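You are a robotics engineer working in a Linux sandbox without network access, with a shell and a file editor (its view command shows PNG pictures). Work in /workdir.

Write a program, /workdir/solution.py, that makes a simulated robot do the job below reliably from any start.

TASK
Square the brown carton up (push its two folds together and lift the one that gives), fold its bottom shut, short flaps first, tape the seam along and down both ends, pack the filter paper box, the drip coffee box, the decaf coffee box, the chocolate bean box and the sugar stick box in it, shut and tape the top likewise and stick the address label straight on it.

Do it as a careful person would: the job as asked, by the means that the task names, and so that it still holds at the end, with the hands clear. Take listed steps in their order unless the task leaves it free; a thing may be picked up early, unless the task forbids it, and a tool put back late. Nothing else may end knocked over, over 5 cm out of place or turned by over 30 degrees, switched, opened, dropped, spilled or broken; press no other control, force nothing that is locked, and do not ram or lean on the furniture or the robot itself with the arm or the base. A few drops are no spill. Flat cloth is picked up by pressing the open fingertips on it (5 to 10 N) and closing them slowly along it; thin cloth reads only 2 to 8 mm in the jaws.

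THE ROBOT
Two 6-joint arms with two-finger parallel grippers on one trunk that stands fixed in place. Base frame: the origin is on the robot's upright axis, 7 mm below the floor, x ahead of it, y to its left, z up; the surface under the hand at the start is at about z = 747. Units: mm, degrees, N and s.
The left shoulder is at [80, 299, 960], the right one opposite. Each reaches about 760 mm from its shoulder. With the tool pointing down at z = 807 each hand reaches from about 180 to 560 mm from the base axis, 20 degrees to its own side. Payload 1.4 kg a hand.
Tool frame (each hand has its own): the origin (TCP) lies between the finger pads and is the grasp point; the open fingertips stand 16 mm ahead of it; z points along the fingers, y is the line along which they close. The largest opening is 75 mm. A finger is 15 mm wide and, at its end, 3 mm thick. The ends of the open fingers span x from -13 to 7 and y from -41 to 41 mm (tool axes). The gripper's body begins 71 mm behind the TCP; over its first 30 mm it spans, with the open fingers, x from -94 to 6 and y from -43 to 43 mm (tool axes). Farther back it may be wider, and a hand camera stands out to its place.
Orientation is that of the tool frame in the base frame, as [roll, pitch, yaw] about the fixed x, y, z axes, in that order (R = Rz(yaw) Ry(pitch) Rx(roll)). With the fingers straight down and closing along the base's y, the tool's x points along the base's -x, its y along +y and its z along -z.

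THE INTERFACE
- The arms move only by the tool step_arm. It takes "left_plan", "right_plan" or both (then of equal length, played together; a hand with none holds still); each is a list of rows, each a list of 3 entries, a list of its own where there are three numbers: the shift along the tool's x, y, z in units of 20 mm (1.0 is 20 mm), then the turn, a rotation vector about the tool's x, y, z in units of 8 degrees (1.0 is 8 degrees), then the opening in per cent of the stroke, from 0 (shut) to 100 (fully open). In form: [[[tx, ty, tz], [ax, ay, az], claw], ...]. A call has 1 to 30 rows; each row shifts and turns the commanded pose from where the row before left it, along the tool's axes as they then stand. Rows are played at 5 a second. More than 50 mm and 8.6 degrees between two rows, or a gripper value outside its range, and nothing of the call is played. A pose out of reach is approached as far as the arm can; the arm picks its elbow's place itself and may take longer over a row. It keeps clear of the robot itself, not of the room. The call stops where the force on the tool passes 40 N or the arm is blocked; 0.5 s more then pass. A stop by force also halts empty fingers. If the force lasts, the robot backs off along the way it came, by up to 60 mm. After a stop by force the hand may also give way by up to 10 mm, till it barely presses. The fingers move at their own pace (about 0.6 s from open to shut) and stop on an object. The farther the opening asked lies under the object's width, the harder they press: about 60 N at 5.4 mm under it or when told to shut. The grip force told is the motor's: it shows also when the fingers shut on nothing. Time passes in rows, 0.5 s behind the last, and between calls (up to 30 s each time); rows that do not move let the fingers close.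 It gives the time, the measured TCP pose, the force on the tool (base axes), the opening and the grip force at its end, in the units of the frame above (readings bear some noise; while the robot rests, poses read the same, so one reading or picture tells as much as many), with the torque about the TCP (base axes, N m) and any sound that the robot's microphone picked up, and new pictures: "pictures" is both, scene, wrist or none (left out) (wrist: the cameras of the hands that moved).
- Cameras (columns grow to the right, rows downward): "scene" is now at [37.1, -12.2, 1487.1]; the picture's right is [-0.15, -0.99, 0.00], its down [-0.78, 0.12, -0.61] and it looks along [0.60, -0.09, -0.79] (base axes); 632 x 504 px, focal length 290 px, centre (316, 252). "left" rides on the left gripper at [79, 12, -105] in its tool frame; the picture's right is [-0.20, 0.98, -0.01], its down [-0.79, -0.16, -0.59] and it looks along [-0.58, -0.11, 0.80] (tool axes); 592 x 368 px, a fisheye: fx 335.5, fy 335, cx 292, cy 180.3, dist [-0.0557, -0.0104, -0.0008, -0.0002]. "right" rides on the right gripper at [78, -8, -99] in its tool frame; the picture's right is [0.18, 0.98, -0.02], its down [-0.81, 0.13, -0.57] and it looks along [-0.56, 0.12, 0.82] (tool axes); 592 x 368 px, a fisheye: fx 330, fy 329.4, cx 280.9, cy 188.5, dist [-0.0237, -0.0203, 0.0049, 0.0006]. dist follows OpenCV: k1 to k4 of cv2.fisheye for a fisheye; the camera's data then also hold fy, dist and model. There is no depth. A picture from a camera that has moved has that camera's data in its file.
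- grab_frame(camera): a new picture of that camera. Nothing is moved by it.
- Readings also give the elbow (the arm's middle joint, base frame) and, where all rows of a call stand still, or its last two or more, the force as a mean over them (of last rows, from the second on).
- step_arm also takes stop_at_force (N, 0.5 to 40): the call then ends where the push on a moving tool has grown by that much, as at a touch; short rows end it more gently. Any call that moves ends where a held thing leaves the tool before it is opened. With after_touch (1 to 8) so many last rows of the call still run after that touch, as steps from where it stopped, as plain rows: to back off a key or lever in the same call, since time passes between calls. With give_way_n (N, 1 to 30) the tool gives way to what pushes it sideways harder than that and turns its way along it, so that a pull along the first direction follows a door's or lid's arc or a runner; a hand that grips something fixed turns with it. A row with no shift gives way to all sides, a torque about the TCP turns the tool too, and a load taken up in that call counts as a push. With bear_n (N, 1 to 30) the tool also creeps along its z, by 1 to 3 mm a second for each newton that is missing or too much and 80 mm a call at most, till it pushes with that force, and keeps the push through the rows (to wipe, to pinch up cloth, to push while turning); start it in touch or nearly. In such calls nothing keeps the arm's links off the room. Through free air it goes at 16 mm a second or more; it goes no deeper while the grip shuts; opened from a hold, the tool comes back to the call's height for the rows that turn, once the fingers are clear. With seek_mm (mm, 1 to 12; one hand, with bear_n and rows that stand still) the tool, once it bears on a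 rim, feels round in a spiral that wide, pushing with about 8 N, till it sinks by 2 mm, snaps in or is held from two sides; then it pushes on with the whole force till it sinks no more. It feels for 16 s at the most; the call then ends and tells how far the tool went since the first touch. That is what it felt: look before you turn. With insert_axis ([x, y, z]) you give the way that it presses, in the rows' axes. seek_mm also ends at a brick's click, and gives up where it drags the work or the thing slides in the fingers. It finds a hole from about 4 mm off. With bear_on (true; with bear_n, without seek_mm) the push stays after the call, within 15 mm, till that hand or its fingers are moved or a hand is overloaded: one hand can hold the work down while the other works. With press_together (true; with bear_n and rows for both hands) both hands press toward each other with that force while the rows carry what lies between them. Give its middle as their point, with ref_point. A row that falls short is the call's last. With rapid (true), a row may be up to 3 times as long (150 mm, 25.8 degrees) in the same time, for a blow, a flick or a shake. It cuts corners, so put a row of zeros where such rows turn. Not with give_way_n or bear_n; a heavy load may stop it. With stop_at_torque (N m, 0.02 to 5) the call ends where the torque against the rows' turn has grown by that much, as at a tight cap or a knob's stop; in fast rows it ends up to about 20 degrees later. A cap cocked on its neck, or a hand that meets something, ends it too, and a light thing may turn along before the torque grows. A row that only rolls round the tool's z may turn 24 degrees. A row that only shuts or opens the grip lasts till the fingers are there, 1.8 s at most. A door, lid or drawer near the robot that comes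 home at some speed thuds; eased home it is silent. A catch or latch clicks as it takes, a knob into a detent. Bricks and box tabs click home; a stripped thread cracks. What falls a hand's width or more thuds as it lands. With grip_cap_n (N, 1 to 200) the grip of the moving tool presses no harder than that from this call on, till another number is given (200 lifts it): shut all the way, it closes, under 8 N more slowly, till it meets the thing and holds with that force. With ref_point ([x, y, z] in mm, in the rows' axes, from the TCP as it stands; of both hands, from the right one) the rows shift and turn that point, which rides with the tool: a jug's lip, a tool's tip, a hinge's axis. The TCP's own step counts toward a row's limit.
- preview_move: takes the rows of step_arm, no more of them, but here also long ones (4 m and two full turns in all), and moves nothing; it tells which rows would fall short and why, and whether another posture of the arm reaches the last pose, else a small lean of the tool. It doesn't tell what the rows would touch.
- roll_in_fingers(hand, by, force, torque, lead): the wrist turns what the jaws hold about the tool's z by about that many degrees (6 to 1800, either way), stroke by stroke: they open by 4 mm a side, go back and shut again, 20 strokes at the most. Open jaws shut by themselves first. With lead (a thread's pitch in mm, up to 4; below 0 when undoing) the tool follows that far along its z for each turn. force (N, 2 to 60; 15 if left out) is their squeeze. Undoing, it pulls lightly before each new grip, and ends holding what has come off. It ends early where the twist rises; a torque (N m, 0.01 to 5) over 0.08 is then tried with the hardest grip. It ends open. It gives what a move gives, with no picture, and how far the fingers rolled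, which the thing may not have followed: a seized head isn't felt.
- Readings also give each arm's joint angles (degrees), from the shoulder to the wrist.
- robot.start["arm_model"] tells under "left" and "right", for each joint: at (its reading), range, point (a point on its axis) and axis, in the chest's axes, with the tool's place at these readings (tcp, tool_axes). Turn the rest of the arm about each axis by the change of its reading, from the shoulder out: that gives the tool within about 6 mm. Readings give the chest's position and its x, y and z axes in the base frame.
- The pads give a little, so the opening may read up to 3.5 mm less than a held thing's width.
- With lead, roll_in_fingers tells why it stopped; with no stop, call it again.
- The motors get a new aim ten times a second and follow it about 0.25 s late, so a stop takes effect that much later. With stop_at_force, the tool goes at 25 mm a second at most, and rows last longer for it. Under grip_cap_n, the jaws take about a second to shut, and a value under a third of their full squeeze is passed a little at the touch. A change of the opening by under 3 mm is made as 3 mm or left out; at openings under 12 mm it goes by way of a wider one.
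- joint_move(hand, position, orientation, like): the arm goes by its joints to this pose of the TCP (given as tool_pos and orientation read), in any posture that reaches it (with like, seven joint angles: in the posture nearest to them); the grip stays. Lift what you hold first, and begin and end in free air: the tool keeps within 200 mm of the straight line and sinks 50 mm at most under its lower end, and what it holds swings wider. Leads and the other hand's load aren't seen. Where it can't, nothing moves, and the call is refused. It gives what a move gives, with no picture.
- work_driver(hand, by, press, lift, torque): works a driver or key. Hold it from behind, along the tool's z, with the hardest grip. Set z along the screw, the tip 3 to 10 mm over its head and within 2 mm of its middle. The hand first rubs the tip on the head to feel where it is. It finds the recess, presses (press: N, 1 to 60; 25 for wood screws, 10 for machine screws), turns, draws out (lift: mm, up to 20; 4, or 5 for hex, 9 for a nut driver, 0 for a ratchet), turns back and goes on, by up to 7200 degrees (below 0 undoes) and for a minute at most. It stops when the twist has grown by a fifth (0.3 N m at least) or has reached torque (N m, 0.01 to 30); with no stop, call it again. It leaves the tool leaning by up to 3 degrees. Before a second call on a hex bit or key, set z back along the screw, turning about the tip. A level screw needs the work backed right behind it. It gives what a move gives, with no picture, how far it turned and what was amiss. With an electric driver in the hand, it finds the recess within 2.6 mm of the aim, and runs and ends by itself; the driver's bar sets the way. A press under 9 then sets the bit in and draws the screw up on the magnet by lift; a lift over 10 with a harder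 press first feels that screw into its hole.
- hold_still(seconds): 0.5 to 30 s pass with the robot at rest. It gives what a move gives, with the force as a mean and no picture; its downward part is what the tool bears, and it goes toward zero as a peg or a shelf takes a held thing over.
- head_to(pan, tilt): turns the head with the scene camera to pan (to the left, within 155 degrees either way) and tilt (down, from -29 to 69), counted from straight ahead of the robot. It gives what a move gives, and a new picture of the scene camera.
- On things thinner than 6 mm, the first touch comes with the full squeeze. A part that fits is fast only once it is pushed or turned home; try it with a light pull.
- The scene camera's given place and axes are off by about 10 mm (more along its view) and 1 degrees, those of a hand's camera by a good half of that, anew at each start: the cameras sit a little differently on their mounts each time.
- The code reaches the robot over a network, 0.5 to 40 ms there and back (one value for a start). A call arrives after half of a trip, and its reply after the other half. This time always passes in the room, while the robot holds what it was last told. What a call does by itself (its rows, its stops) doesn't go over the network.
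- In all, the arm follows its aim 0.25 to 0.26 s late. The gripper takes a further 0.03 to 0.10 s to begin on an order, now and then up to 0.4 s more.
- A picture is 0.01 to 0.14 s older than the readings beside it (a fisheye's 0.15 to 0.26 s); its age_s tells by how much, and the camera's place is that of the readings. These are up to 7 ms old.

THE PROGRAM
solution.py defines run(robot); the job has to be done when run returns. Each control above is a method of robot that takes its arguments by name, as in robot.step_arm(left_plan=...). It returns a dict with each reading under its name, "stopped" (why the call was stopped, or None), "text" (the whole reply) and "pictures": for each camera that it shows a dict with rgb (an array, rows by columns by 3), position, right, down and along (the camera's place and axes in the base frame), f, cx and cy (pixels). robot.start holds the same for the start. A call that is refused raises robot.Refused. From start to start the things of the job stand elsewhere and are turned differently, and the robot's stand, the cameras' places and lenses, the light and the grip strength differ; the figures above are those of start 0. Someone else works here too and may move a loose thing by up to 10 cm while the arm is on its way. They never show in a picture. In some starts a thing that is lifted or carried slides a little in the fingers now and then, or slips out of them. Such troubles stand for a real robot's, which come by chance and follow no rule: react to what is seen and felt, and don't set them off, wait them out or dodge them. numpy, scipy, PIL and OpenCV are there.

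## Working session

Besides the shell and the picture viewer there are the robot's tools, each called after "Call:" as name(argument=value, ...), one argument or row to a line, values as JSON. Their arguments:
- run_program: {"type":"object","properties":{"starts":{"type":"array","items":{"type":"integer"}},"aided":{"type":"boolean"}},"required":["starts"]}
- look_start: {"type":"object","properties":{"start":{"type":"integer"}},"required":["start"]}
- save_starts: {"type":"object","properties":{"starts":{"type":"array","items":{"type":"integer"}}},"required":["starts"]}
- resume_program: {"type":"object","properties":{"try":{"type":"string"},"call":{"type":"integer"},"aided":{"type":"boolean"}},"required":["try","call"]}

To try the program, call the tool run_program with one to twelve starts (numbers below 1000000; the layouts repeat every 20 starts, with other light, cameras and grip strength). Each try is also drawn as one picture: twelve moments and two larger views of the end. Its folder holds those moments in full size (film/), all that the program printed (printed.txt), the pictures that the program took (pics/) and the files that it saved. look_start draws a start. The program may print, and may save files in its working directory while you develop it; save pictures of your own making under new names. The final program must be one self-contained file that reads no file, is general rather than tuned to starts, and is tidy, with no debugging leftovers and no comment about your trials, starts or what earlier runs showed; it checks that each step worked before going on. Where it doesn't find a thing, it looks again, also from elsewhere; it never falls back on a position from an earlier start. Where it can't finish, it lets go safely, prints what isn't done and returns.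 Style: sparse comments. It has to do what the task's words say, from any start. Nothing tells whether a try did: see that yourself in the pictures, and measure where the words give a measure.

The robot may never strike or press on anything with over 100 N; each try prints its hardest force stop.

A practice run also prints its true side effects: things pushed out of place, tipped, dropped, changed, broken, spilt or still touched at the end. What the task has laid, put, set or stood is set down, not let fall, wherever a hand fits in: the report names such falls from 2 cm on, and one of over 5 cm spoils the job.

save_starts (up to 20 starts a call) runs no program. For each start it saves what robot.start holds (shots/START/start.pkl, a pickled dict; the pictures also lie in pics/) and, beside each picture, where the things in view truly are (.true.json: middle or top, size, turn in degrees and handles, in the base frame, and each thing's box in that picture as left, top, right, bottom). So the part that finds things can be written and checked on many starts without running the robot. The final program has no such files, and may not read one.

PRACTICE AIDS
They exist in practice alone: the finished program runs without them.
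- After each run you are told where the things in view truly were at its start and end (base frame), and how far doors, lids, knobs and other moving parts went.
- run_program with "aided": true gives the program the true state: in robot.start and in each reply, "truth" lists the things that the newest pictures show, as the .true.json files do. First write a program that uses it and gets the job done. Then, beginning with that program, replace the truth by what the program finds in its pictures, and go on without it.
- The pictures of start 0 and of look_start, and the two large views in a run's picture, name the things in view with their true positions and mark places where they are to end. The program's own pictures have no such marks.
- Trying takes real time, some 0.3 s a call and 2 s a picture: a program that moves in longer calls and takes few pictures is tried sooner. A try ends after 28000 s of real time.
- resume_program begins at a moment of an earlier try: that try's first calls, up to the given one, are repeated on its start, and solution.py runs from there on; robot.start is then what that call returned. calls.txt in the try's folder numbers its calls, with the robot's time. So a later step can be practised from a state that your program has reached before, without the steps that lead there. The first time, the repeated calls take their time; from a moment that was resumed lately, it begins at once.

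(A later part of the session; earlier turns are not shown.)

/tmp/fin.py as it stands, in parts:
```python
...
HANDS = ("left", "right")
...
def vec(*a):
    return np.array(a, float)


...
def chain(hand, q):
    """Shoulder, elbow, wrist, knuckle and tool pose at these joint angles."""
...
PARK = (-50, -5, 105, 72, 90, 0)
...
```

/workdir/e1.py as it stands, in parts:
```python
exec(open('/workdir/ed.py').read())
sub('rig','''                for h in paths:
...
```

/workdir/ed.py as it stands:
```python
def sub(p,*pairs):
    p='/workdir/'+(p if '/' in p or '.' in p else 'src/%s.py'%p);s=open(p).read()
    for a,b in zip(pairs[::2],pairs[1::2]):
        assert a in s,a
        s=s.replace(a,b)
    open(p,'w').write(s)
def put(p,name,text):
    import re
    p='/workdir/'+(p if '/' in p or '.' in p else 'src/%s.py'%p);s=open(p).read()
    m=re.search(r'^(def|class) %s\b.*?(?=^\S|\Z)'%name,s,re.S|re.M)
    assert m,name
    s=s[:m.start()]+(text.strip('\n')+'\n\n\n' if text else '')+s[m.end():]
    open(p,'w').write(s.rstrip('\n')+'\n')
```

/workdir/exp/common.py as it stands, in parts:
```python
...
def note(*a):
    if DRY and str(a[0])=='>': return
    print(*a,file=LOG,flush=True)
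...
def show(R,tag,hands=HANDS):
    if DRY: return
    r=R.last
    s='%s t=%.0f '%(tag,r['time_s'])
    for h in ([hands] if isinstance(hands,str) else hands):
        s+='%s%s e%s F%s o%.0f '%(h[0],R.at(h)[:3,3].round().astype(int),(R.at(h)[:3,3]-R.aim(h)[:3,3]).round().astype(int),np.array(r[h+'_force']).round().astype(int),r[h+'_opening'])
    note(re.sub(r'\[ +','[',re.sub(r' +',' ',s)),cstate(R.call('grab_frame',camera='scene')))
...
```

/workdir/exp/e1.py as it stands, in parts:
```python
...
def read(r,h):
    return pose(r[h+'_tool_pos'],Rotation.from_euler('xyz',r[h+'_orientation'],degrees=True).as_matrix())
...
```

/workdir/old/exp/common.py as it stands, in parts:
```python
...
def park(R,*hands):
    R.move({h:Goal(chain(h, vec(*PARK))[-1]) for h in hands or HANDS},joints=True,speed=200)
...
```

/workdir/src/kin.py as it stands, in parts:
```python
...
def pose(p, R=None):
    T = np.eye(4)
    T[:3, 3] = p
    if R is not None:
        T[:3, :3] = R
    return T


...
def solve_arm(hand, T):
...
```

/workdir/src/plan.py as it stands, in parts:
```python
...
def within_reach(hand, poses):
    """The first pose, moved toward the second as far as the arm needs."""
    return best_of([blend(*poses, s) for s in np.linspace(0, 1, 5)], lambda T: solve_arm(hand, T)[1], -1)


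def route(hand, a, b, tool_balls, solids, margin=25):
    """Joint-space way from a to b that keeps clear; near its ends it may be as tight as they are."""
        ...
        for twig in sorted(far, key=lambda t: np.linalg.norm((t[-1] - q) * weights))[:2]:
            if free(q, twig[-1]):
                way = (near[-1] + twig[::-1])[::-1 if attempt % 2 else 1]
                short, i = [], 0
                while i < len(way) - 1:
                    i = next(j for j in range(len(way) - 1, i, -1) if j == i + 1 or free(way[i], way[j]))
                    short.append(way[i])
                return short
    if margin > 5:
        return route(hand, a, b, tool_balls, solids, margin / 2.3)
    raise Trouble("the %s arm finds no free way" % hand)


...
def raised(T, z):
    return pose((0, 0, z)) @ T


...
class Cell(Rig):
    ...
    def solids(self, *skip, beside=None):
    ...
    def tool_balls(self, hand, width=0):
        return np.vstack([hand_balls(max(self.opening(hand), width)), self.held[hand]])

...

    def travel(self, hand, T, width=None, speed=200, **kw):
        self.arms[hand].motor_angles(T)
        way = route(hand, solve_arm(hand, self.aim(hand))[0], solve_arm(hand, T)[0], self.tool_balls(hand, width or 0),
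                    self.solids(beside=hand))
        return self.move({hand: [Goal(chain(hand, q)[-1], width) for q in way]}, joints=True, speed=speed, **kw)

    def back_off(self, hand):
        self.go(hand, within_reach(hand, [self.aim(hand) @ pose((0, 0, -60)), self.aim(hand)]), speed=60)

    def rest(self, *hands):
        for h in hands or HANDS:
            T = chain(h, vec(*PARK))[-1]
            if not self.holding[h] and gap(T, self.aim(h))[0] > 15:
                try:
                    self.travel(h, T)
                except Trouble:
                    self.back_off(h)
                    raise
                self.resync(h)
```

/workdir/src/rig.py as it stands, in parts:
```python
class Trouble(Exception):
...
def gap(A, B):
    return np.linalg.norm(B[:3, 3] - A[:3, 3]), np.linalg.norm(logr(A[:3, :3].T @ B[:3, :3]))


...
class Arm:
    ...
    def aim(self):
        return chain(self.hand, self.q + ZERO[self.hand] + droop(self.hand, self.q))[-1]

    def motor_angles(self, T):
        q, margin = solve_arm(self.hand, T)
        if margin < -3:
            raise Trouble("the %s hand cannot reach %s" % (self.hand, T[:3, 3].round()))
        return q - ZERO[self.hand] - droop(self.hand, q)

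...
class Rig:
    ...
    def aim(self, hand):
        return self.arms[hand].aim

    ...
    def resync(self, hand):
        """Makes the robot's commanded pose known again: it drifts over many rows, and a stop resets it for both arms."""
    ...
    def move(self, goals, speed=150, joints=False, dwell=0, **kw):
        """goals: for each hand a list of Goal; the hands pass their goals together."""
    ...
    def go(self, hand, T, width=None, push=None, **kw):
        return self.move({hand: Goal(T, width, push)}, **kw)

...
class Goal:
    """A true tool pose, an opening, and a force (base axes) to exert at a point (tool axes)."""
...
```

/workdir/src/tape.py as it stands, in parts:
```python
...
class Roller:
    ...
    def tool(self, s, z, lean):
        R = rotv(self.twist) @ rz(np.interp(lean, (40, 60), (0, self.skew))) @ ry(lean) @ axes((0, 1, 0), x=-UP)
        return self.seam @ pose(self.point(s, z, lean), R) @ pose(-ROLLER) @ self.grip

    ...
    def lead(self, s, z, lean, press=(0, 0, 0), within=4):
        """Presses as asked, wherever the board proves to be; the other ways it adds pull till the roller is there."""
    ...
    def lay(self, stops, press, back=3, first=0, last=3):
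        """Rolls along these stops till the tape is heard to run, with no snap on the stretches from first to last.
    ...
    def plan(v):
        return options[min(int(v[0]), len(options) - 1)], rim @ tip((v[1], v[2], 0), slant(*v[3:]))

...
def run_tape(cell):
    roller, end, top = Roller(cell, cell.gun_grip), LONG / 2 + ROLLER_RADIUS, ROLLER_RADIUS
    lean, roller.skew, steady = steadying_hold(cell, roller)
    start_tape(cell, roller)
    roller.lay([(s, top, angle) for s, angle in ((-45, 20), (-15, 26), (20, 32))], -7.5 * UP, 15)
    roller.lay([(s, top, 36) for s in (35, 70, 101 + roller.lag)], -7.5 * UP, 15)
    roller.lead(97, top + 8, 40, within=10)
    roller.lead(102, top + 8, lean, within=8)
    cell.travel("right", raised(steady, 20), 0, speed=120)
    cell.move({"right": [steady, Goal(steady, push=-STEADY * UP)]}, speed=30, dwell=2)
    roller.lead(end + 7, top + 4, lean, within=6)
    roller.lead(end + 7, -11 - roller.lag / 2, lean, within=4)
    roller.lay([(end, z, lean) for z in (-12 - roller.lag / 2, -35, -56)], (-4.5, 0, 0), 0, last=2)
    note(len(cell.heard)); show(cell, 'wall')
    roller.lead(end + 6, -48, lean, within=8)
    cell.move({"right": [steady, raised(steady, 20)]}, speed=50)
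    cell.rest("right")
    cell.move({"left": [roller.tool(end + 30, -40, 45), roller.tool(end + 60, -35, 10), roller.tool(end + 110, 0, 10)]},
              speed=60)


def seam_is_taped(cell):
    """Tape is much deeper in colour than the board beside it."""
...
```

View /workdir/v/a.png

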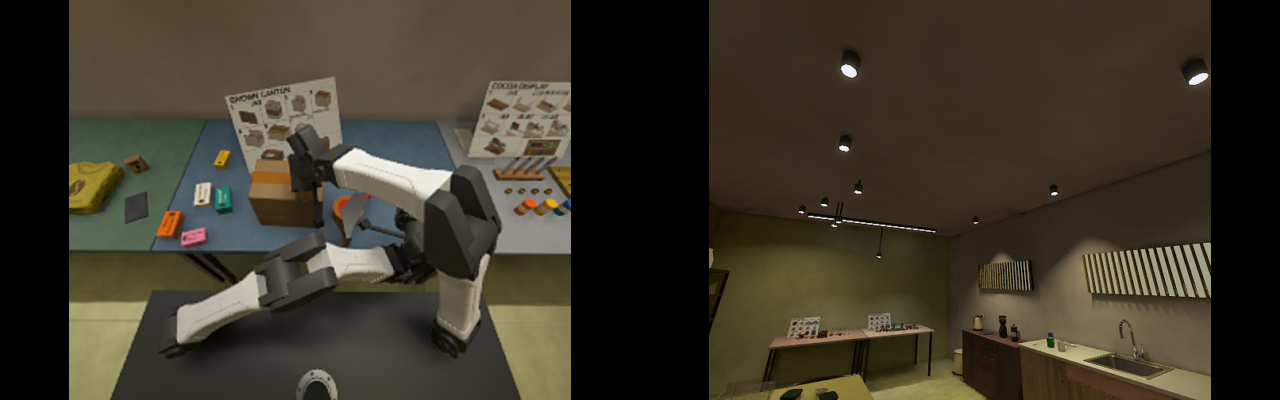

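```bash
cd /workdir && cat > /tmp/e.py <<'EOF'
exec(open('/workdir/ed.py').read())
sub('plan','''    def rest(self, *hands):
        for h in hands or HANDS:
            T = chain(h, vec(*PARK))[-1]
            if not self.holding[h] and gap(T, self.aim(h))[0] > 15:
                try:
                    self.travel(h, T)
                except Trouble:
                    self.back_off(h)
                    raise
                self.resync(h)
''','''    def park(self, hand):
        T = chain(hand, vec(*PARK))[-1]
        if not self.holding[hand] and gap(T, self.aim(hand))[0] > 15:
            self.travel(hand, T)
            self.resync(hand)

    def rest(self, *hands):
        """Parks the empty hands; one that is hemmed in tries again when the other has gone."""
        hemmed = []
        for h in itertools.chain(hands or HANDS, hemmed):
            try:
                self.park(h)
            except Trouble:
                if hands or h in hemmed:
                    self.back_off(h)
                    raise
                hemmed.append(h)
''')
sub('tape','''    roller.lead(end + 7, top + 4, lean, within=6)
    roller.lead(end + 7, -11 - roller.lag / 2, lean, within=4)
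    roller.lay([(end, z, lean) for z in (-12 - roller.lag / 2, -35, -56)], (-4.5, 0, 0), 0, last=2)
    note(len(cell.heard)); show(cell, 'wall')
    roller.lead(end + 6, -48, lean, within=8)
    cell.move({"right": [steady, raised(steady, 20)]}, speed=50)
    cell.rest("right")
    cell.move({"left": [roller.tool(end + 30, -40, 45), roller.tool(end + 60, -35, 10), roller.tool(end + 110, 0, 10)]},
              speed=60)
''','''    try:
        roller.lead(end + 7, top + 4, lean, within=6)
        roller.lead(end + 7, -11 - roller.lag / 2, lean, within=4)
        roller.lay([(end, z, lean) for z in (-12 - roller.lag / 2, -35, -56)], (-4.5, 0, 0), 0, last=2)
        note(len(cell.heard)); show(cell, 'wall')
        roller.lead(end + 6, -48, lean, within=8)
    finally:
        cell.move({"right": [steady, raised(steady, 20)]}, speed=50)
        cell.rest("right")
    cell.move({"left": [roller.tool(end + 30, -40, 45), roller.tool(end + 60, -35, 10), roller.tool(end + 110, 0, 10)]},
              speed=60)
''')
EOF
python3 /tmp/e.py; grep -n "\.rest(" src/*.py | grep -v "rest()" ; W=200 ./lg 091 107 7 8 | tail -42; cat exp/drop.py
```

```text
src/boxes.py:291:    cell.rest("right")
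src/fold.py:108:    cell.rest("left")
src/label.py:124:    cell.rest("right")
src/see.py:369:            cell.rest(hand)
src/see.py:437:    cell.rest(hand)
src/tape.py:121:    cell.rest(giver)
src/tape.py:287:    cell.rest("right")
src/tape.py:308:        cell.rest("right")
carton@535 3 [465 135] -2 off [0 0] 0 shear 0 [3 2] err [3 5] -1
pack chocolate 10 [3 -18.8] 10
 hover [0 -2] -1 1.0
 choco [-2 0 -1] 1
 !call 546 stopped in row 9 (left hand): the held thing left the tool; the commanded pose is now the 
TROUBLE stopped in row 9 (left hand): the held thing left the tool pack_boxes:2782 pack_box:2516 travel:842 move:380
carton@553 3 [465 135] -2 off [0 0] 0 shear 0 [3 4] err [3 5] -1
pack chocolate 10 [3 -18.8] 10
 hover [-1 1] 0 1.0
 choco [1 1 -24] 1
in t=1039 l[467 181 826] e[1 4 22] F[-1 -2 8] o48 C[539 132 798] y-91 t90 bbf=90 bw=88 fbf=90 rbf=90 
TROUBLE the chocolate does not go down into its place pack_boxes:2782 pack_box:2523
carton@576 3 [464 135] -2 off [-1 0] 0 shear 0 [3 3] err [2 5] -1
pack chocolate 10 [2.7 -18.9] 10
 hover [-1 2] -1 1.0
 choco [1 2 0] 0
 !call 587 stopped in row 11 (left hand): the held thing left the tool; the commanded pose is now the
TROUBLE stopped in row 11 (left hand): the held thing left the tool pack_boxes:2782 pack_box:2516 travel:842 move:380
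carton@593 3 [464 135] -2 off [0 0] 0 shear 0 [3 2] err [2 5] -1
pack chocolate 10 [24.6 -11.5] 9
 hover [0 -1] 0 1.0
 choco [-1 1 1] 2
in t=1112 l[465 155 803] e[0 -1 1] F[0 -1 0] o48 C[539 132 798] y-91 t90 bbf=90 bw=88 fbf=90 rbf=90 
 choco [-2 46 53] -89
carton@613 3 [464 135] -2 off [0 0] 0 shear 0 [2 1] err [2 5] -1
pack sugar 11 [11.5 40.4] 11
 hover [0 0] -1 0.97
 sugar [2 1 -2] 1
in t=1154 l[477 73 814] e[1 0 2] F[1 0 2] o39 C[539 132 798] y-91 t90 bbf=90 bw=88 fbf=90 lbf=90 rbf=90 
 sugar [13 -52 63] -90
STEP 8 fold the top call 635 t 1165 18:55 cpu 159
carton@636 3 [465 135] -2 off [0 0] 0 shear 0 [2 2] err [3 5] -1
moved t=1181 l[430 239 837] e[-5 -3 -2] F[0 11 -4] o0 r[456 -15 842] e[-1 -1 4] F[0 -11 1] o0 C[534 120 798] y-83 t90 bw=88 lbf=90 rbf=90 
carton@652 3 [460 112] 6 off [-1 -3] 1 shear 0 [1 1] err [0 4] 0
short t=1219 l[441 180 842] e[-8 2 -9] F[-2 -1 3] o0 r[462 45 846] e[-1 0 -4] F[-1 1 3] o0 C[539 118 798] y-84 t90 bbf=90 bw=88 ltf=111 rbf=90 rtf=106 
carton@667 3 [463 111] 5 off [3 -1] -2 shear 0 [59 -1] err [0 4] -1
sole t=1251 l[489 72 842] e[-3 6 -16] F[-1 0 9] o0 r[350 97 905] e[0 0 -1] F[1 2 0] o70 C[539 118 798] y-84 t90 bw=88 fbf=90 ltf=105 rbf=90 rtf=106 
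near50 t=1259 l[487 71 841] e[-5 6 -17] F[3 0 8] o0 r[410 103 892] e[-3 1 1] F[-8 -3 5] o70 C[540 119 798] y-85 t90 btf=47 bw=88 fbf=90 ltf=106 rbf=90 rtf=106 
out t=1262 l[479 67 953] e[1 2 -4] F[-1 0 -2] o0 r[400 101 901] e[1 0 -1] F[0 0 2] o70 C[540 119 798] y-85 t90 bbf=90 btf=31 bw=88 ltf=88 rbf=90 rtf=81 
near t=1269 l[561 132 910] e[2 0 -2] F[0 -1 0] o0 r[400 101 901] e[1 0 -1] F[-2 1 0] o70 C[541 119 798] y-85 t90 bbf=90 btf=31 bw=88 ltf=88 rtf=81 
both t=1293 l[490 122 883] e[4 -3 4] F[2 0 5] o0 r[430 104 867] e[1 1 1] F[0 0 5] o70 C[540 121 798] y-85 t90 bbf=90 btf=83 bw=89 fbf=90 ftf=70 ltf=89 rtf=89 
long t=1300 l[486 126 863] e[3 1 1] F[-2 1 6] o0 r[432 106 860] e[1 2 3] F[-1 -2 8] o70 C[540 121 798] y-85 t90 bbf=90 btf=90 bw=89 fbf=90 ftf=90 ltf=90 rtf=90 
SCEN=[('run_tape','end + 110','left',.15),('run_tape','end + 110','left',.5),('run_tape','end + 110','left',.95),('start_tape','travel("left"','left',.95),
      ('set_gun_down','travel(','right',.95),('pass_gun','travel(giver','right',.15),('pass_gun','travel(giver','left',.1),('run_tape','lead(102','left',.6)]
DONE=set();_play2=Rig.play
def play2(R,paths,**kw):
    end=R.carton.turns//2 if R.carton else 0
    f,text,h,share=SCEN[(START+3*end)%8]
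    if not DRY and START>=600 and end not in DONE and h in paths and R.holding[h]=='gun' and any(s.name==f and text in s.line for s in traceback.extract_stack()):
        DONE.add(end);k=max(1,int(share*len(paths[h])));_play2(R,{g:p[:k] for g,p in paths.items()},**kw)
        load=R.arms[h].load;R.arms[h].load=(0.0,np.zeros(3))
        try:
            _play2(R,{h:[(R.aim(h),50,R.arms[h].push)]*6});_play2(R,{h:[(R.aim(h),0,R.arms[h].push)]*4})
        except Trouble as e: note('(',e)
        R.arms[h].load=load;R.arms[h].width=0
        raise Trouble('TEST DROP %d'%((START+3*end)%8))
    return _play2(R,paths,**kw)
Rig.play=play2
def run(robot):
    R=Cell(robot);truth(robot.start)
    try: run_steps(R)
    except Exception: note('CRASH',traceback.format_exc()[-900:])
    away(robot)
```

```bash
cd /workdir && cat src/calib.py src/move.py
```

```text
SURVEY = [(-6, 10, 98, 74, 62, -47), (3, -15, 111, 70, 89, -76), (10, 38, 70, 80, 88, -90), (38, 30, 84, 60, 115, -40),
          (30, 4, 125, 23, 68, -38), (29, 24, 98, 36, 112, 16), (43, 42, 57, 72, 101, 66), (44, 32, 82, 47, 98, 94),
          (18, 10, 92, 66, 66, 60), (13, -5, 108, 68, 105, 73), (12, -4, 130, 24, 95, 2)]
PARK = (-50, -5, 105, 72, 90, 0)
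FINGERTIPS = np.array([[4.6, -39.1, 16], [4.6, 39.3, 16]])


def find_fingertips(views, mount):
    """Pixels of the two open fingertips: what stays the same in all of a hand's pictures."""
    stack = np.sort([cv2.GaussianBlur(v.rgb, (0, 0), 0.6) for v in views], 0).astype(np.float32)
    change = (stack[-4:].mean(0) - stack[:4].mean(0)).sum(2)
    change = cv2.resize(change, None, fx=4, fy=4, interpolation=cv2.INTER_CUBIC)
    eye = copy.copy(views[0])
    eye.T = mount
    found = []
    for point in FINGERTIPS:
        end, root = (eye.project([point, point + (0, 0, -30)]) + 0.5) * 4 - 0.5
        way = unit(end - root)
        x0, y0 = np.maximum(end - 240, 0).astype(int)
        patch = change[y0:y0 + 480, x0:x0 + 480]
        grid = np.dstack(np.indices(patch.shape)[::-1]) + (x0, y0)
        near = np.linalg.norm(grid - root, axis=2) < 120
        still = np.percentile(patch[near], 5)
        beyond = np.median(patch[np.linalg.norm(grid - end - 140 * way, axis=2) < 85])
        labels = cv2.connectedComponents(opened(patch < still + 0.22 * (beyond - still), 7))[1]
        inside = labels[near & (labels > 0)]
        if not len(inside):
            return None
        finger = grid[labels == np.bincount(inside).argmax()]
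        rough = finger[finger @ way > (finger @ way).max() - 8].mean(0)
        if np.linalg.norm(rough - end) > 160:
            return None
        line = rough + np.outer(np.arange(-12, 28), way)
        end = line[2 + np.convolve(change[tuple(line.round().astype(int).T[::-1])], (1, 1, 0, -1, -1), "valid").argmax()]
        found.append((end + 0.5) / 4 - 0.5)
    return np.array(found)


def feature_tracks(views):
    sift = cv2.SIFT_create(1500, contrastThreshold=0.015)
    masks = {"scene": None}
    for h in HANDS:
        stack = np.array([cv2.GaussianBlur(v.rgb, (0, 0), 2) for v in views if v.camera == h], np.float32)
        change = stack.std(0).max(2)
        masks[h] = cv2.erode((change > 0.4 * np.median(change)).astype(np.uint8), np.ones((9, 9), np.uint8))
    found = []
    for v in views:
        points, marks = sift.detectAndCompute(cv2.cvtColor(v.rgb, cv2.COLOR_RGB2GRAY), masks[v.camera])
        rays = v.rays(np.array([p.pt for p in points]) - 0.25) @ v.T[:3, :3]
        found.append((rays, np.sqrt(marks / marks.sum(1, keepdims=True))))
    parent = {}

    def root(a):
        while parent.setdefault(a, a) != a:
            a = parent[a]
        return a

    for i, (rays_i, marks_i) in enumerate(found):
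        for j, (rays_j, marks_j) in enumerate(found[:i]):
            likeness = marks_i @ marks_j.T
            b = likeness.argmax(1)
            best = np.partition(likeness, -2, axis=1)[:, -2:]
            a = np.flatnonzero((likeness.argmax(0)[b] == np.arange(len(b))) & (1 - best[:, 1] < 0.6 * (1 - best[:, 0])))
            if len(a) < 10:
                continue
            p, q = rays_i[a], rays_j[b[a]]
            fits = cv2.findEssentialMat(p[:, :2] / p[:, 2:], q[:, :2] / q[:, 2:], np.eye(3), cv2.RANSAC, 0.995, 0.003, 200)[1]
            if fits is not None and np.count_nonzero(fits) >= 10:
                for k in a[fits[:, 0] > 0]:
                    parent[root((i, k))] = root((j, b[k]))
    groups = {}
    for key in list(parent):
        groups.setdefault(root(key), []).append(key)
    groups = [g for g in groups.values() if len(g) >= 3 and len({v for v, _ in g}) == len(g)]
    if len(groups) < 40:
        raise Trouble("the cameras see too little to be calibrated")
    seen = [(k, v, found[v][0][i]) for k, g in enumerate(groups) for v, i in g]
    return [np.array(column) for column in zip(*seen)]


def summed(index, values, n):
    out = np.zeros((n,) + values.shape[1:])
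    np.add.at(out, index, values)
    return out


def bundle_adjust(tracks, poses, extra, spread):
    """Parameters x of poses(x) that make the tracked rays meet; extra(x) adds residuals."""
    k, v, ray = tracks
    x = np.zeros(len(spread))
    nv, n = len(poses(x)), k.max() + 1
    slack = np.zeros((nv, 6))
    prior = np.r_[spread, np.tile([0.4, 0.4, 0.4, 0.08, 0.08, 0.08], nv)] ** 2
    across = np.cross([0, 1, 0], ray)
    across /= np.linalg.norm(across, axis=1, keepdims=True)
    basis = 320 * np.stack([across, np.cross(ray, across)], 1)

    def cameras(x):
        return np.array([pose(T[:3, 3] + a[:3], rotv(a[3:]) @ T[:3, :3]) for T, a in zip(poses(x), slack)])

    T = cameras(x)
    d, o = np.einsum("nij,nj->ni", T[v, :3, :3], ray), T[v, :3, 3]
    M = np.eye(3) - d[:, :, None] * d[:, None, :]
    X = np.linalg.solve(summed(k, M + 1e-4 * np.eye(3), n),
                        summed(k, np.einsum("nij,nj->ni", M, o) + 1e-4 * (o + 600 * d), n)[..., None])[..., 0]
    for step, scale in enumerate((40, 30, 30, 20, 15, 10, 8, 6, 4, 3, 2, 2, 1.5, 1, 1, 0.7, 0.7, 0.7, 0.7, 0.7)):
        T, more = cameras(x), extra(x)
        if step % 5 == 0:
            G, E = np.zeros((6 * nv, len(x))), np.zeros((len(more), len(prior)))
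            for i, small in enumerate(1e-3 * np.diag(spread)):
                S = cameras(x + small)
                G[:, i] = np.c_[S[:, :3, 3] - T[:, :3, 3], logr(S[:, :3, :3] @ T[:, :3, :3].mT)].ravel() / small[i]
                E[:, i] = (extra(x + small) - more) / small[i]
            G = np.c_[G, np.eye(6 * nv)]
        far = np.linalg.norm(X[k] - T[v, :3, 3], axis=1)
        d = (X[k] - T[v, :3, 3]) / far[:, None]
        B = basis @ T[v, :3, :3].mT
        r = np.einsum("nij,nj->ni", B, d)
        miss = np.linalg.norm(r, axis=1)
        w = (np.einsum("nij,nj,ni->n", T[v, :3, :3], ray, d) > 0) / (1 + (miss / scale) ** 2) / max(0.5, scale / 2) ** 2
        JX = B @ (np.eye(3) - d[:, :, None] * d[:, None, :]) / far[:, None, None]
        JC = np.concatenate([-JX, np.radians(np.cross(B, d[:, None, :]))], 2)
        wX, wC = w[:, None, None] * JX.mT, w[:, None, None] * JC.mT
        A = np.linalg.inv(summed(k, wX @ JX, n) + np.eye(3) / 200 ** 2)
        gX = summed(k, wX @ r[..., None], n)
        W = np.zeros((n, nv, 6, 3))
        W[k, v] = wC @ JX
        W = W.reshape(n, 6 * nv, 3)
        H = block_diag(*summed(v, wC @ JC, nv)) - np.hstack(W @ A) @ np.hstack(W).T
        g = summed(v, wC @ r[..., None], nv).ravel() - (W @ A @ gX).sum(0).ravel()
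        wE = E.T / (1 + (more / (3 * scale)) ** 2)
        change = -np.linalg.solve(G.T @ H @ G + wE @ E + np.diag(1 / prior),
                                  G.T @ g + wE @ more + np.r_[x, slack.ravel()] / prior)
        x += change[:len(x)]
        slack += change[len(x):].reshape(nv, 6)
        X -= (A @ (gX + W.mT @ (G @ change)[:, None]))[..., 0]
    return x, cameras(x), X[np.bincount(k, miss < 1, n) >= 4], np.median(miss)


def fit_calibration(rig, views):
    mounts = {h: rig.arms[h].mount for h in HANDS}
    own = {h: [v for v in views if v.camera == h] for h in HANDS}
    tips = {h: find_fingertips(own[h], mounts[h]) for h in HANDS}
    part = {"left": slice(6, 23), "right": slice(23, 40)}
    bent = [v.camera != "scene" and v.q + droop(v.camera, v.q) - BACKLASH * v.heading for v in views]

    def footing(h, x):
        return pose(foot(h)) @ nudge(np.r_[x[part[h]][12:], 0] + (0, 0, 0, 0, -0.6, 0)) @ pose(-foot(h))

    def camera(h, q, x):
        return footing(h, x) @ chain(h, q + x[part[h]][6:12])[-1] @ mounts[h] @ nudge(x[part[h]])

    def poses(x):
        return [v.given @ nudge(x) if v.camera == "scene" else camera(v.camera, q, x) for v, q in zip(views, bent)]

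    def fingertips(x):
        out = [np.zeros(1)]
        for h in HANDS:
            if tips[h] is not None:
                eye = copy.copy(own[h][0])
                eye.T = mounts[h] @ nudge(x[part[h]])
                out.append((eye.project(FINGERTIPS) - tips[h]).ravel())
        return np.concatenate(out)

    spread = np.array([6, 6, 10, 0.7, 0.7, 0.7] + [4, 4, 7, 0.7, 0.7, 0.7, 0.4, 0.4, 0.4, 2, 2, 2, 10, 4, 3, 0.3, 0.4] * 2)
    x, cameras, points, miss = bundle_adjust(feature_tracks(views), poses, fingertips, spread)
    if miss > 1.0:
        raise Trouble("the cameras' pictures do not agree")
    for h in HANDS:
        rig.arms[h].mount = mounts[h] @ nudge(x[part[h]])
        FOOTING[h], ZERO[h] = footing(h, x), x[part[h]][6:12]
        rig.arms[h].sent = FOOTING[h] @ rig.arms[h].sent
    for v, T in zip(views, cameras):
        v.T = T
    rig.head = inv(views[-1].given) @ views[-1].T
    note("calibration", x, "miss", miss, "tips", fingertips(x), len(points))
    return points


def survey(rig):
    """Pictures from many postures, for calibrating the joints' zeros and the cameras' mounts."""
    for h in HANDS:
        rig.go(h, chain(h, vec(*PARK))[-1], STROKE, joints=True, speed=200)
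    views = [rig.look(gaze=(25, 45)), rig.look(gaze=(-25, 45)), rig.look()]
    for h in HANDS:
        for q in SURVEY:
            rig.go(h, chain(h, vec(*q))[-1], joints=True, speed=200, dwell=2)
            views.insert(0, rig.look(h))
        rig.go(h, chain(h, vec(*PARK))[-1], joints=True, speed=200)
    return views


BENCH, FOLDING, SEALING = (462, 135, -2), (460, 115, 5), (479, 105, -6)


def spot(cell, x, y, yaw=0):
    return pose((x, y, cell.table), rz(yaw))


def together(cell, stages, **kw):
    return cell.move({h: [stage[h] for stage in stages] for h in HANDS}, **kw)


def carton_path(before, after, steps):
    """Poses of the carton's body on its way, each with the angle that it has rolled over its far lower edge."""
    rolled, way = after.turns - before.turns, []
    A, B = before.place @ pose((rolled * after.height, 0, 0)), after.place @ pose((-rolled * before.height, 0, 0))
    for s in np.linspace(0, 1, steps + 1):
        lift, angle = rolled * np.interp(s, (0, 0.55, 0.75), (8, 10, 14 if after.turns == 1 else 1)), 90 * rolled * s
        edge = blend(A, B, min(1, s + 0.6 * rolled * s)) @ pose((0, 0, lift), ry(angle))
        way.append((edge @ inv(A) @ before.body, angle))
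    return [(before.body, 0)] + way + [(after.body, 90 * rolled)]


def fist_on(hand, after, v, K, angle, off=0):
    """A fist on an end wall, level enough not to skid. Set off from each other, the fists keep a loose carton square."""
    s, facing = side(hand), axes(UP, x=np.cross(K[:3, 1], UP))
    x, z, spun = {1: (10 * s, -35, 52), 2: (52, 11, 32), 3: (-8, 39, 40)}[after.turns]
    spin = v[2] - s * min(angle, spun)
    return tip(apply(K, (x, s * (LONG / 2 + off), z)), facing @ rz(s * v[0]) @ rx(s * v[1]) @ axes((0, -s, 0), x=UP) @ rz(spin))


def fist_plan(cell, hand, before, after):
    fist, solids, path = hand_balls(0), cell.solids("carton"), carton_path(before, after, 3)
    marks = path + [(*path[0], 22), (*path[-1], 22)]

    def score(v):
        wall = Solids([Block(before.body, (400, LONG, 400))]).room(moved(fist_on(hand, after, v, *path[0]), fist[10:]))
        room = [ease(hand, fist_on(hand, after, v, *mark), fist, solids) for mark in marks]
        return min(20, 4 * wall, *room) - abs(v[0] - 20) / 3 - abs(v[1] - 3) / 3

    value, v = search(score, (5, -5, -180), (58, 13, 180), 18, 90)
    note('  fist', hand, round(value), v.round())
    if value < -15:
        raise Trouble("the %s hand cannot get at the carton's end" % hand)
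    return v


def move_carton(cell, after):
    """Slides the carton, or gives it a quarter roll, between both fists."""
    before, force = cell.carton, 6 + len(cell.packed)
    pull = 0.3 * len(cell.packed) * unit(after.place[:3, 3] - before.place[:3, 3] + UP / 1000)
    styles, path = {h: fist_plan(cell, h, before, after) for h in HANDS}, carton_path(before, after, 10)

    def stage(mark, off=0, push=0, pull=0):
        return {h: Goal(fist_on(h, after, styles[h], *mark, off), 0, pull - push * side(h) * mark[0][:3, 1]) for h in HANDS}

    for h in HANDS:
        cell.travel(h, stage(path[0], 22)[h].T, 0)
    confirm_carton(cell)
    cell.settle(*HANDS)
    together(cell, [stage(path[0]), stage(path[0], 0, force)], speed=40, dwell=2)
    together(cell, [stage(mark, 0, force, pull) for mark in path[:-1]], speed=50, dwell=2)
    show(cell, 'moved')
    together(cell, [stage(path[-1], 0, force, -UP)], speed=30, dwell=2)
    together(cell, [stage(path[-1]), stage(path[-1], 22)], speed=40)
    show(cell, '>let go')
    set_carton(cell, after)


def roll_carton(cell, turns):
    """Rolls the carton on, away from the robot, till it has made so many quarter turns."""
    def room(after):
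        outline = moved(inv(carton.body), carton.block.balls(50))
        return min(cell.solids("carton", "table").room(moved(K, outline)) for K, _ in carton_path(carton, after, 6)[2:])

    for _ in range(6):
        cell.rest()
        carton = see_carton(cell, (0, -1, 1))
        if carton.turns >= turns:
            break
        places = [spot(cell, *(BENCH if carton.turns else FOLDING)) @ pose((-back, 0, 0)) for back in (0, 30, 60)]
        move_carton(cell, best_of([carton.at(place, 1) for place in places], room, 12))
    if carton.turns != turns:
        raise Trouble("the carton does not come to stand the right way up")


def to_bench(cell, where=BENCH, good=lambda: False):
    bench, slack = spot(cell, *where), (9, 3, 15) if where == BENCH or cell.retrying else (15, 4, 15)
    for attempt in range(4):
        cell.rest()
        carton = see_carton(cell)
        if attempt == 3 or np.all(np.less((*gap(carton.place, bench), abs(carton.shear)), slack)) or good():
            return
        move_carton(cell, carton.at(bench))
```

```bash
cd /workdir && cat > /tmp/e.py <<'EOF'
exec(open('/workdir/ed.py').read())
s=open('src/plan.py').read()
i=s.index('    def travel(self')
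s=s[:i]+'''    def way(self, hand, T, width=0):
        self.arms[hand].motor_angles(T)
        return route(hand, solve_arm(hand, self.aim(hand))[0], solve_arm(hand, T)[0], self.tool_balls(hand, width),
                     self.solids(beside=hand))

    def travel(self, hand, T, width=None, speed=200, **kw):
        way = self.way(hand, T, width or 0)
        if not way:
            raise Trouble("the %s arm finds no free way" % hand)
        return self.move({hand: [Goal(chain(hand, q)[-1], width) for q in way]}, joints=True, speed=speed, **kw)

    def back_off(self, hand):
        self.go(hand, within_reach(hand, [self.aim(hand) @ pose((0, 0, -60)), self.aim(hand)]), speed=60)

    def rest(self, *hands):
        """Parks the empty hands; one that is hemmed in lets the other go first."""
        homes = [(h, chain(h, vec(*PARK))[-1]) for h in hands or HANDS if not self.holding[h]]
        homes = [(h, T) for h, T in homes if gap(T, self.aim(h))[0] > 15]
        if len(homes) == 2 and not self.way(*homes[0]):
            homes.reverse()
        for h, T in homes:
            try:
                self.travel(h, T)
            except Trouble:
                self.back_off(h)
                raise
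            self.resync(h)
'''
old='''    if margin > 5:
        return route(hand, a, b, tool_balls, solids, margin / 2.3)
    raise Trouble("the %s arm finds no free way" % hand)
'''
assert old in s
s=s.replace(old,'''    return route(hand, a, b, tool_balls, solids, margin / 2.3) if margin > 5 else []
''')
open('src/plan.py','w').write(s)
EOF
python3 /tmp/e.py; grep -n "route(" src/*.py exp/common.py; head -24 src/kin.py; cat src/things.py
```

```text
src/plan.py:112:def route(hand, a, b, tool_balls, solids, margin=25):
src/plan.py:156:    return route(hand, a, b, tool_balls, solids, margin / 2.3) if margin > 5 else []
src/plan.py:222:        return route(hand, solve_arm(hand, self.aim(hand))[0], solve_arm(hand, T)[0], self.tool_balls(hand, width),
import copy
import itertools
import math
import re

import cv2
import numpy as np
from scipy.linalg import block_diag
from scipy.optimize import minimize
from scipy.spatial import ConvexHull
from scipy.spatial.distance import cdist
from scipy.spatial.transform import Rotation

HANDS = ("left", "right")
UP = np.array([0.0, 0.0, 1.0])


def vec(*a):
    return np.array(a, float)


def unit(v):
    v = np.asarray(v, float)
    return v / np.linalg.norm(v)


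LONG, WIDE, HIGH, FLAP, BOARD = 227.0, 157.0, 101.0, 76.0, 3.5


class Carton:
    """The squared carton. place: on the table under its middle, y along it; turns: quarter rolls about y;
    flaps: how far the short and long ones are folded, at the bottom and at the top."""

    def __init__(self, place, turns=0, flaps=None, shear=0.0):
        self.place, self.turns, self.shear = place, turns, shear
        self.flaps = np.array([[90 * (turns > 1)] * 2, [0, 0]] if flaps is None else flaps, float)

    def at(self, place, turns=0):
        return Carton(place, self.turns + turns, self.flaps, self.shear)

    @property
    def ends(self):
        """How far it reaches along its own axis, at the bottom and at the top."""
        return vec(-1, 1) * (HIGH / 2 + np.maximum(FLAP * np.cos(np.radians(self.flaps.min(1))), BOARD))

    @property
    def height(self):
        return (WIDE / 2, HIGH / 2 + FLAP, WIDE / 2, HIGH / 2 + 2)[self.turns]

    @property
    def body(self):
        return self.place @ pose((0, 0, self.height), ry(90 * self.turns + 90))

    @property
    def rim(self):
        return pose(self.body[:3, 3] + (0, 0, HIGH / 2 + 1), self.place[:3, :3])

    @property
    def block(self):
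        low, high = self.ends
        return Block(self.body @ pose((0, 0, (low + high) / 2)), (WIDE + 2, LONG + 6, high - low))

    def hinge(self, bearing):
        """The frame of the flap's hinge that lies this way from the middle: x outward, z up."""
        reach, drop = ((WIDE - BOARD) / 2, 0) if bearing % 180 == 0 else ((LONG - BOARD) / 2, 4)
        return self.rim @ pose(rz(bearing) @ vec(reach, 0, -drop), rz(bearing))

    def shaft(self):
        """All that lies outside the open carton's walls and upright flaps."""
        return [Block(self.hinge(a) @ pose((150 - BOARD / 2, 0, FLAP - 100)), (300, 800, 200)) for a in (0, 90, 180, 270)]

    def parts(self):
        corners = Block(np.eye(4), (WIDE, LONG, HIGH)).corners()
        parts = [corners]
        for end, angles in zip((-1, 1), np.radians(self.flaps)):
            for axis, angle in zip((1, 0), angles):
                for s in (-1, 1):
                    edge = corners[(corners[:, 2] * end > 0) & (corners[:, axis] * s > 0)]
                    parts.append(np.vstack([edge, edge + FLAP * (end * math.cos(angle) * UP - s * math.sin(angle) * np.eye(3)[axis])]))
        skewed = self.body.copy()
        skewed[:3, 0] = skewed[:3, :3] @ rz(self.shear)[:, 0]
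        return [apply(skewed, p) for p in parts]

    def lid(self):
        """The faces that look upward."""
        parts, end = self.parts(), self.turns // 2
        if self.turns % 2:
            return parts[3 + 4 * end:5 + 4 * end] * int(self.flaps[end, 1] > 40)
        corners = np.vstack(parts)
        return [corners[corners[:, 2] > corners[:, 2].max() - 5]]


ROLLER, ROLLER_RADIUS = vec(140, -47, 0), 12.0
GUN_WEIGHT, GUN_MIDDLE = 4.6, vec(18, -3, -5)
GUN_BALLS = np.array([[x, -18, 0, 18] for x in range(-140, -20, 25)]
                     + [[31 + 35 * math.cos(a), 12 + 35 * math.sin(a), 0, 32] for a in np.arange(0, 6.28, 0.8)]
                     + [[110, -30, 0, 28], [140, -47, 15, 14], [140, -47, -15, 14]], float)
GUN_PLATE = np.array([[x, y, -28] for x, y in ((-42, 23), (70, 23), (146, -50), (138, -56), (-41, -34))], float)
# How it can lie on the table: hub up, plate up, and three ways on edge.
GUN_RESTS = [pose((0, 0, z), ry(pitch) @ rx(roll))
             for z, pitch, roll in ((29, 0, 0), (29, 0, 180), (86, 48, -90), (52, -23, -90), (41, -5, 90))]


def gun_blocks(G):
    parts = ((-90, -18, -5), (135, 24, 40)), ((31, 8, 0), (112, 112, 58)), ((115, -35, 0), (80, 50, 58))
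    return [Block(G @ pose(middle), size) for middle, size in parts]


BOXES = {"filter paper box": vec(100, 55, 28), "drip coffee box": vec(95, 52, 40), "decaf coffee box": vec(95, 52, 40),
         "chocolate bean box": vec(75, 48, 34), "sugar stick box": vec(85, 40, 30)}
WAYS_UP = np.array([(0, 1, 2), (0, 2, 1), (1, 2, 0)])
LABEL, FEEDER = vec(100, 76, 0), vec(118, 120, 75)
RING = np.array([[math.cos(a), math.sin(a), 0] for a in np.linspace(0, 2 * math.pi, 24, endpoint=False)])


def gun_parts(G, view):
    """The red handle, the red face of the hub that shows in this view, and the roll."""
    face = math.copysign(27, apply(inv(G), view.T[:3, 3])[2])
    roll = np.vstack([55 * RING + (32, 11, z) for z in (-25, 25)])
    return [Block(G @ pose((-88, -18, 0)), (129, 18.5, 27)).corners(), apply(G, 35.5 * RING + (32, 11, face)), apply(G, roll)]


def gun_screen(G, view):
    rim = np.vstack(np.linspace(GUN_PLATE, np.roll(GUN_PLATE, 1, 0), 6))
    return [apply(G, rim)] * int(apply(inv(G), view.T[:3, 3])[2] < -30)


def flat_block(flat):
    return Block(flat @ pose((0, -75, 5)), (253, 372, 10))


def sheet_block(foot):
    return Block(foot @ pose((0, 0, 0), ry(28)) @ pose((2, 0, 148)), (4, 420, 297))


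def feeder_blocks(label):
    return [Block(label @ pose((33, 0, -FEEDER[2] / 2)), FEEDER), Block(label, LABEL + (0, 0, 4))]
```

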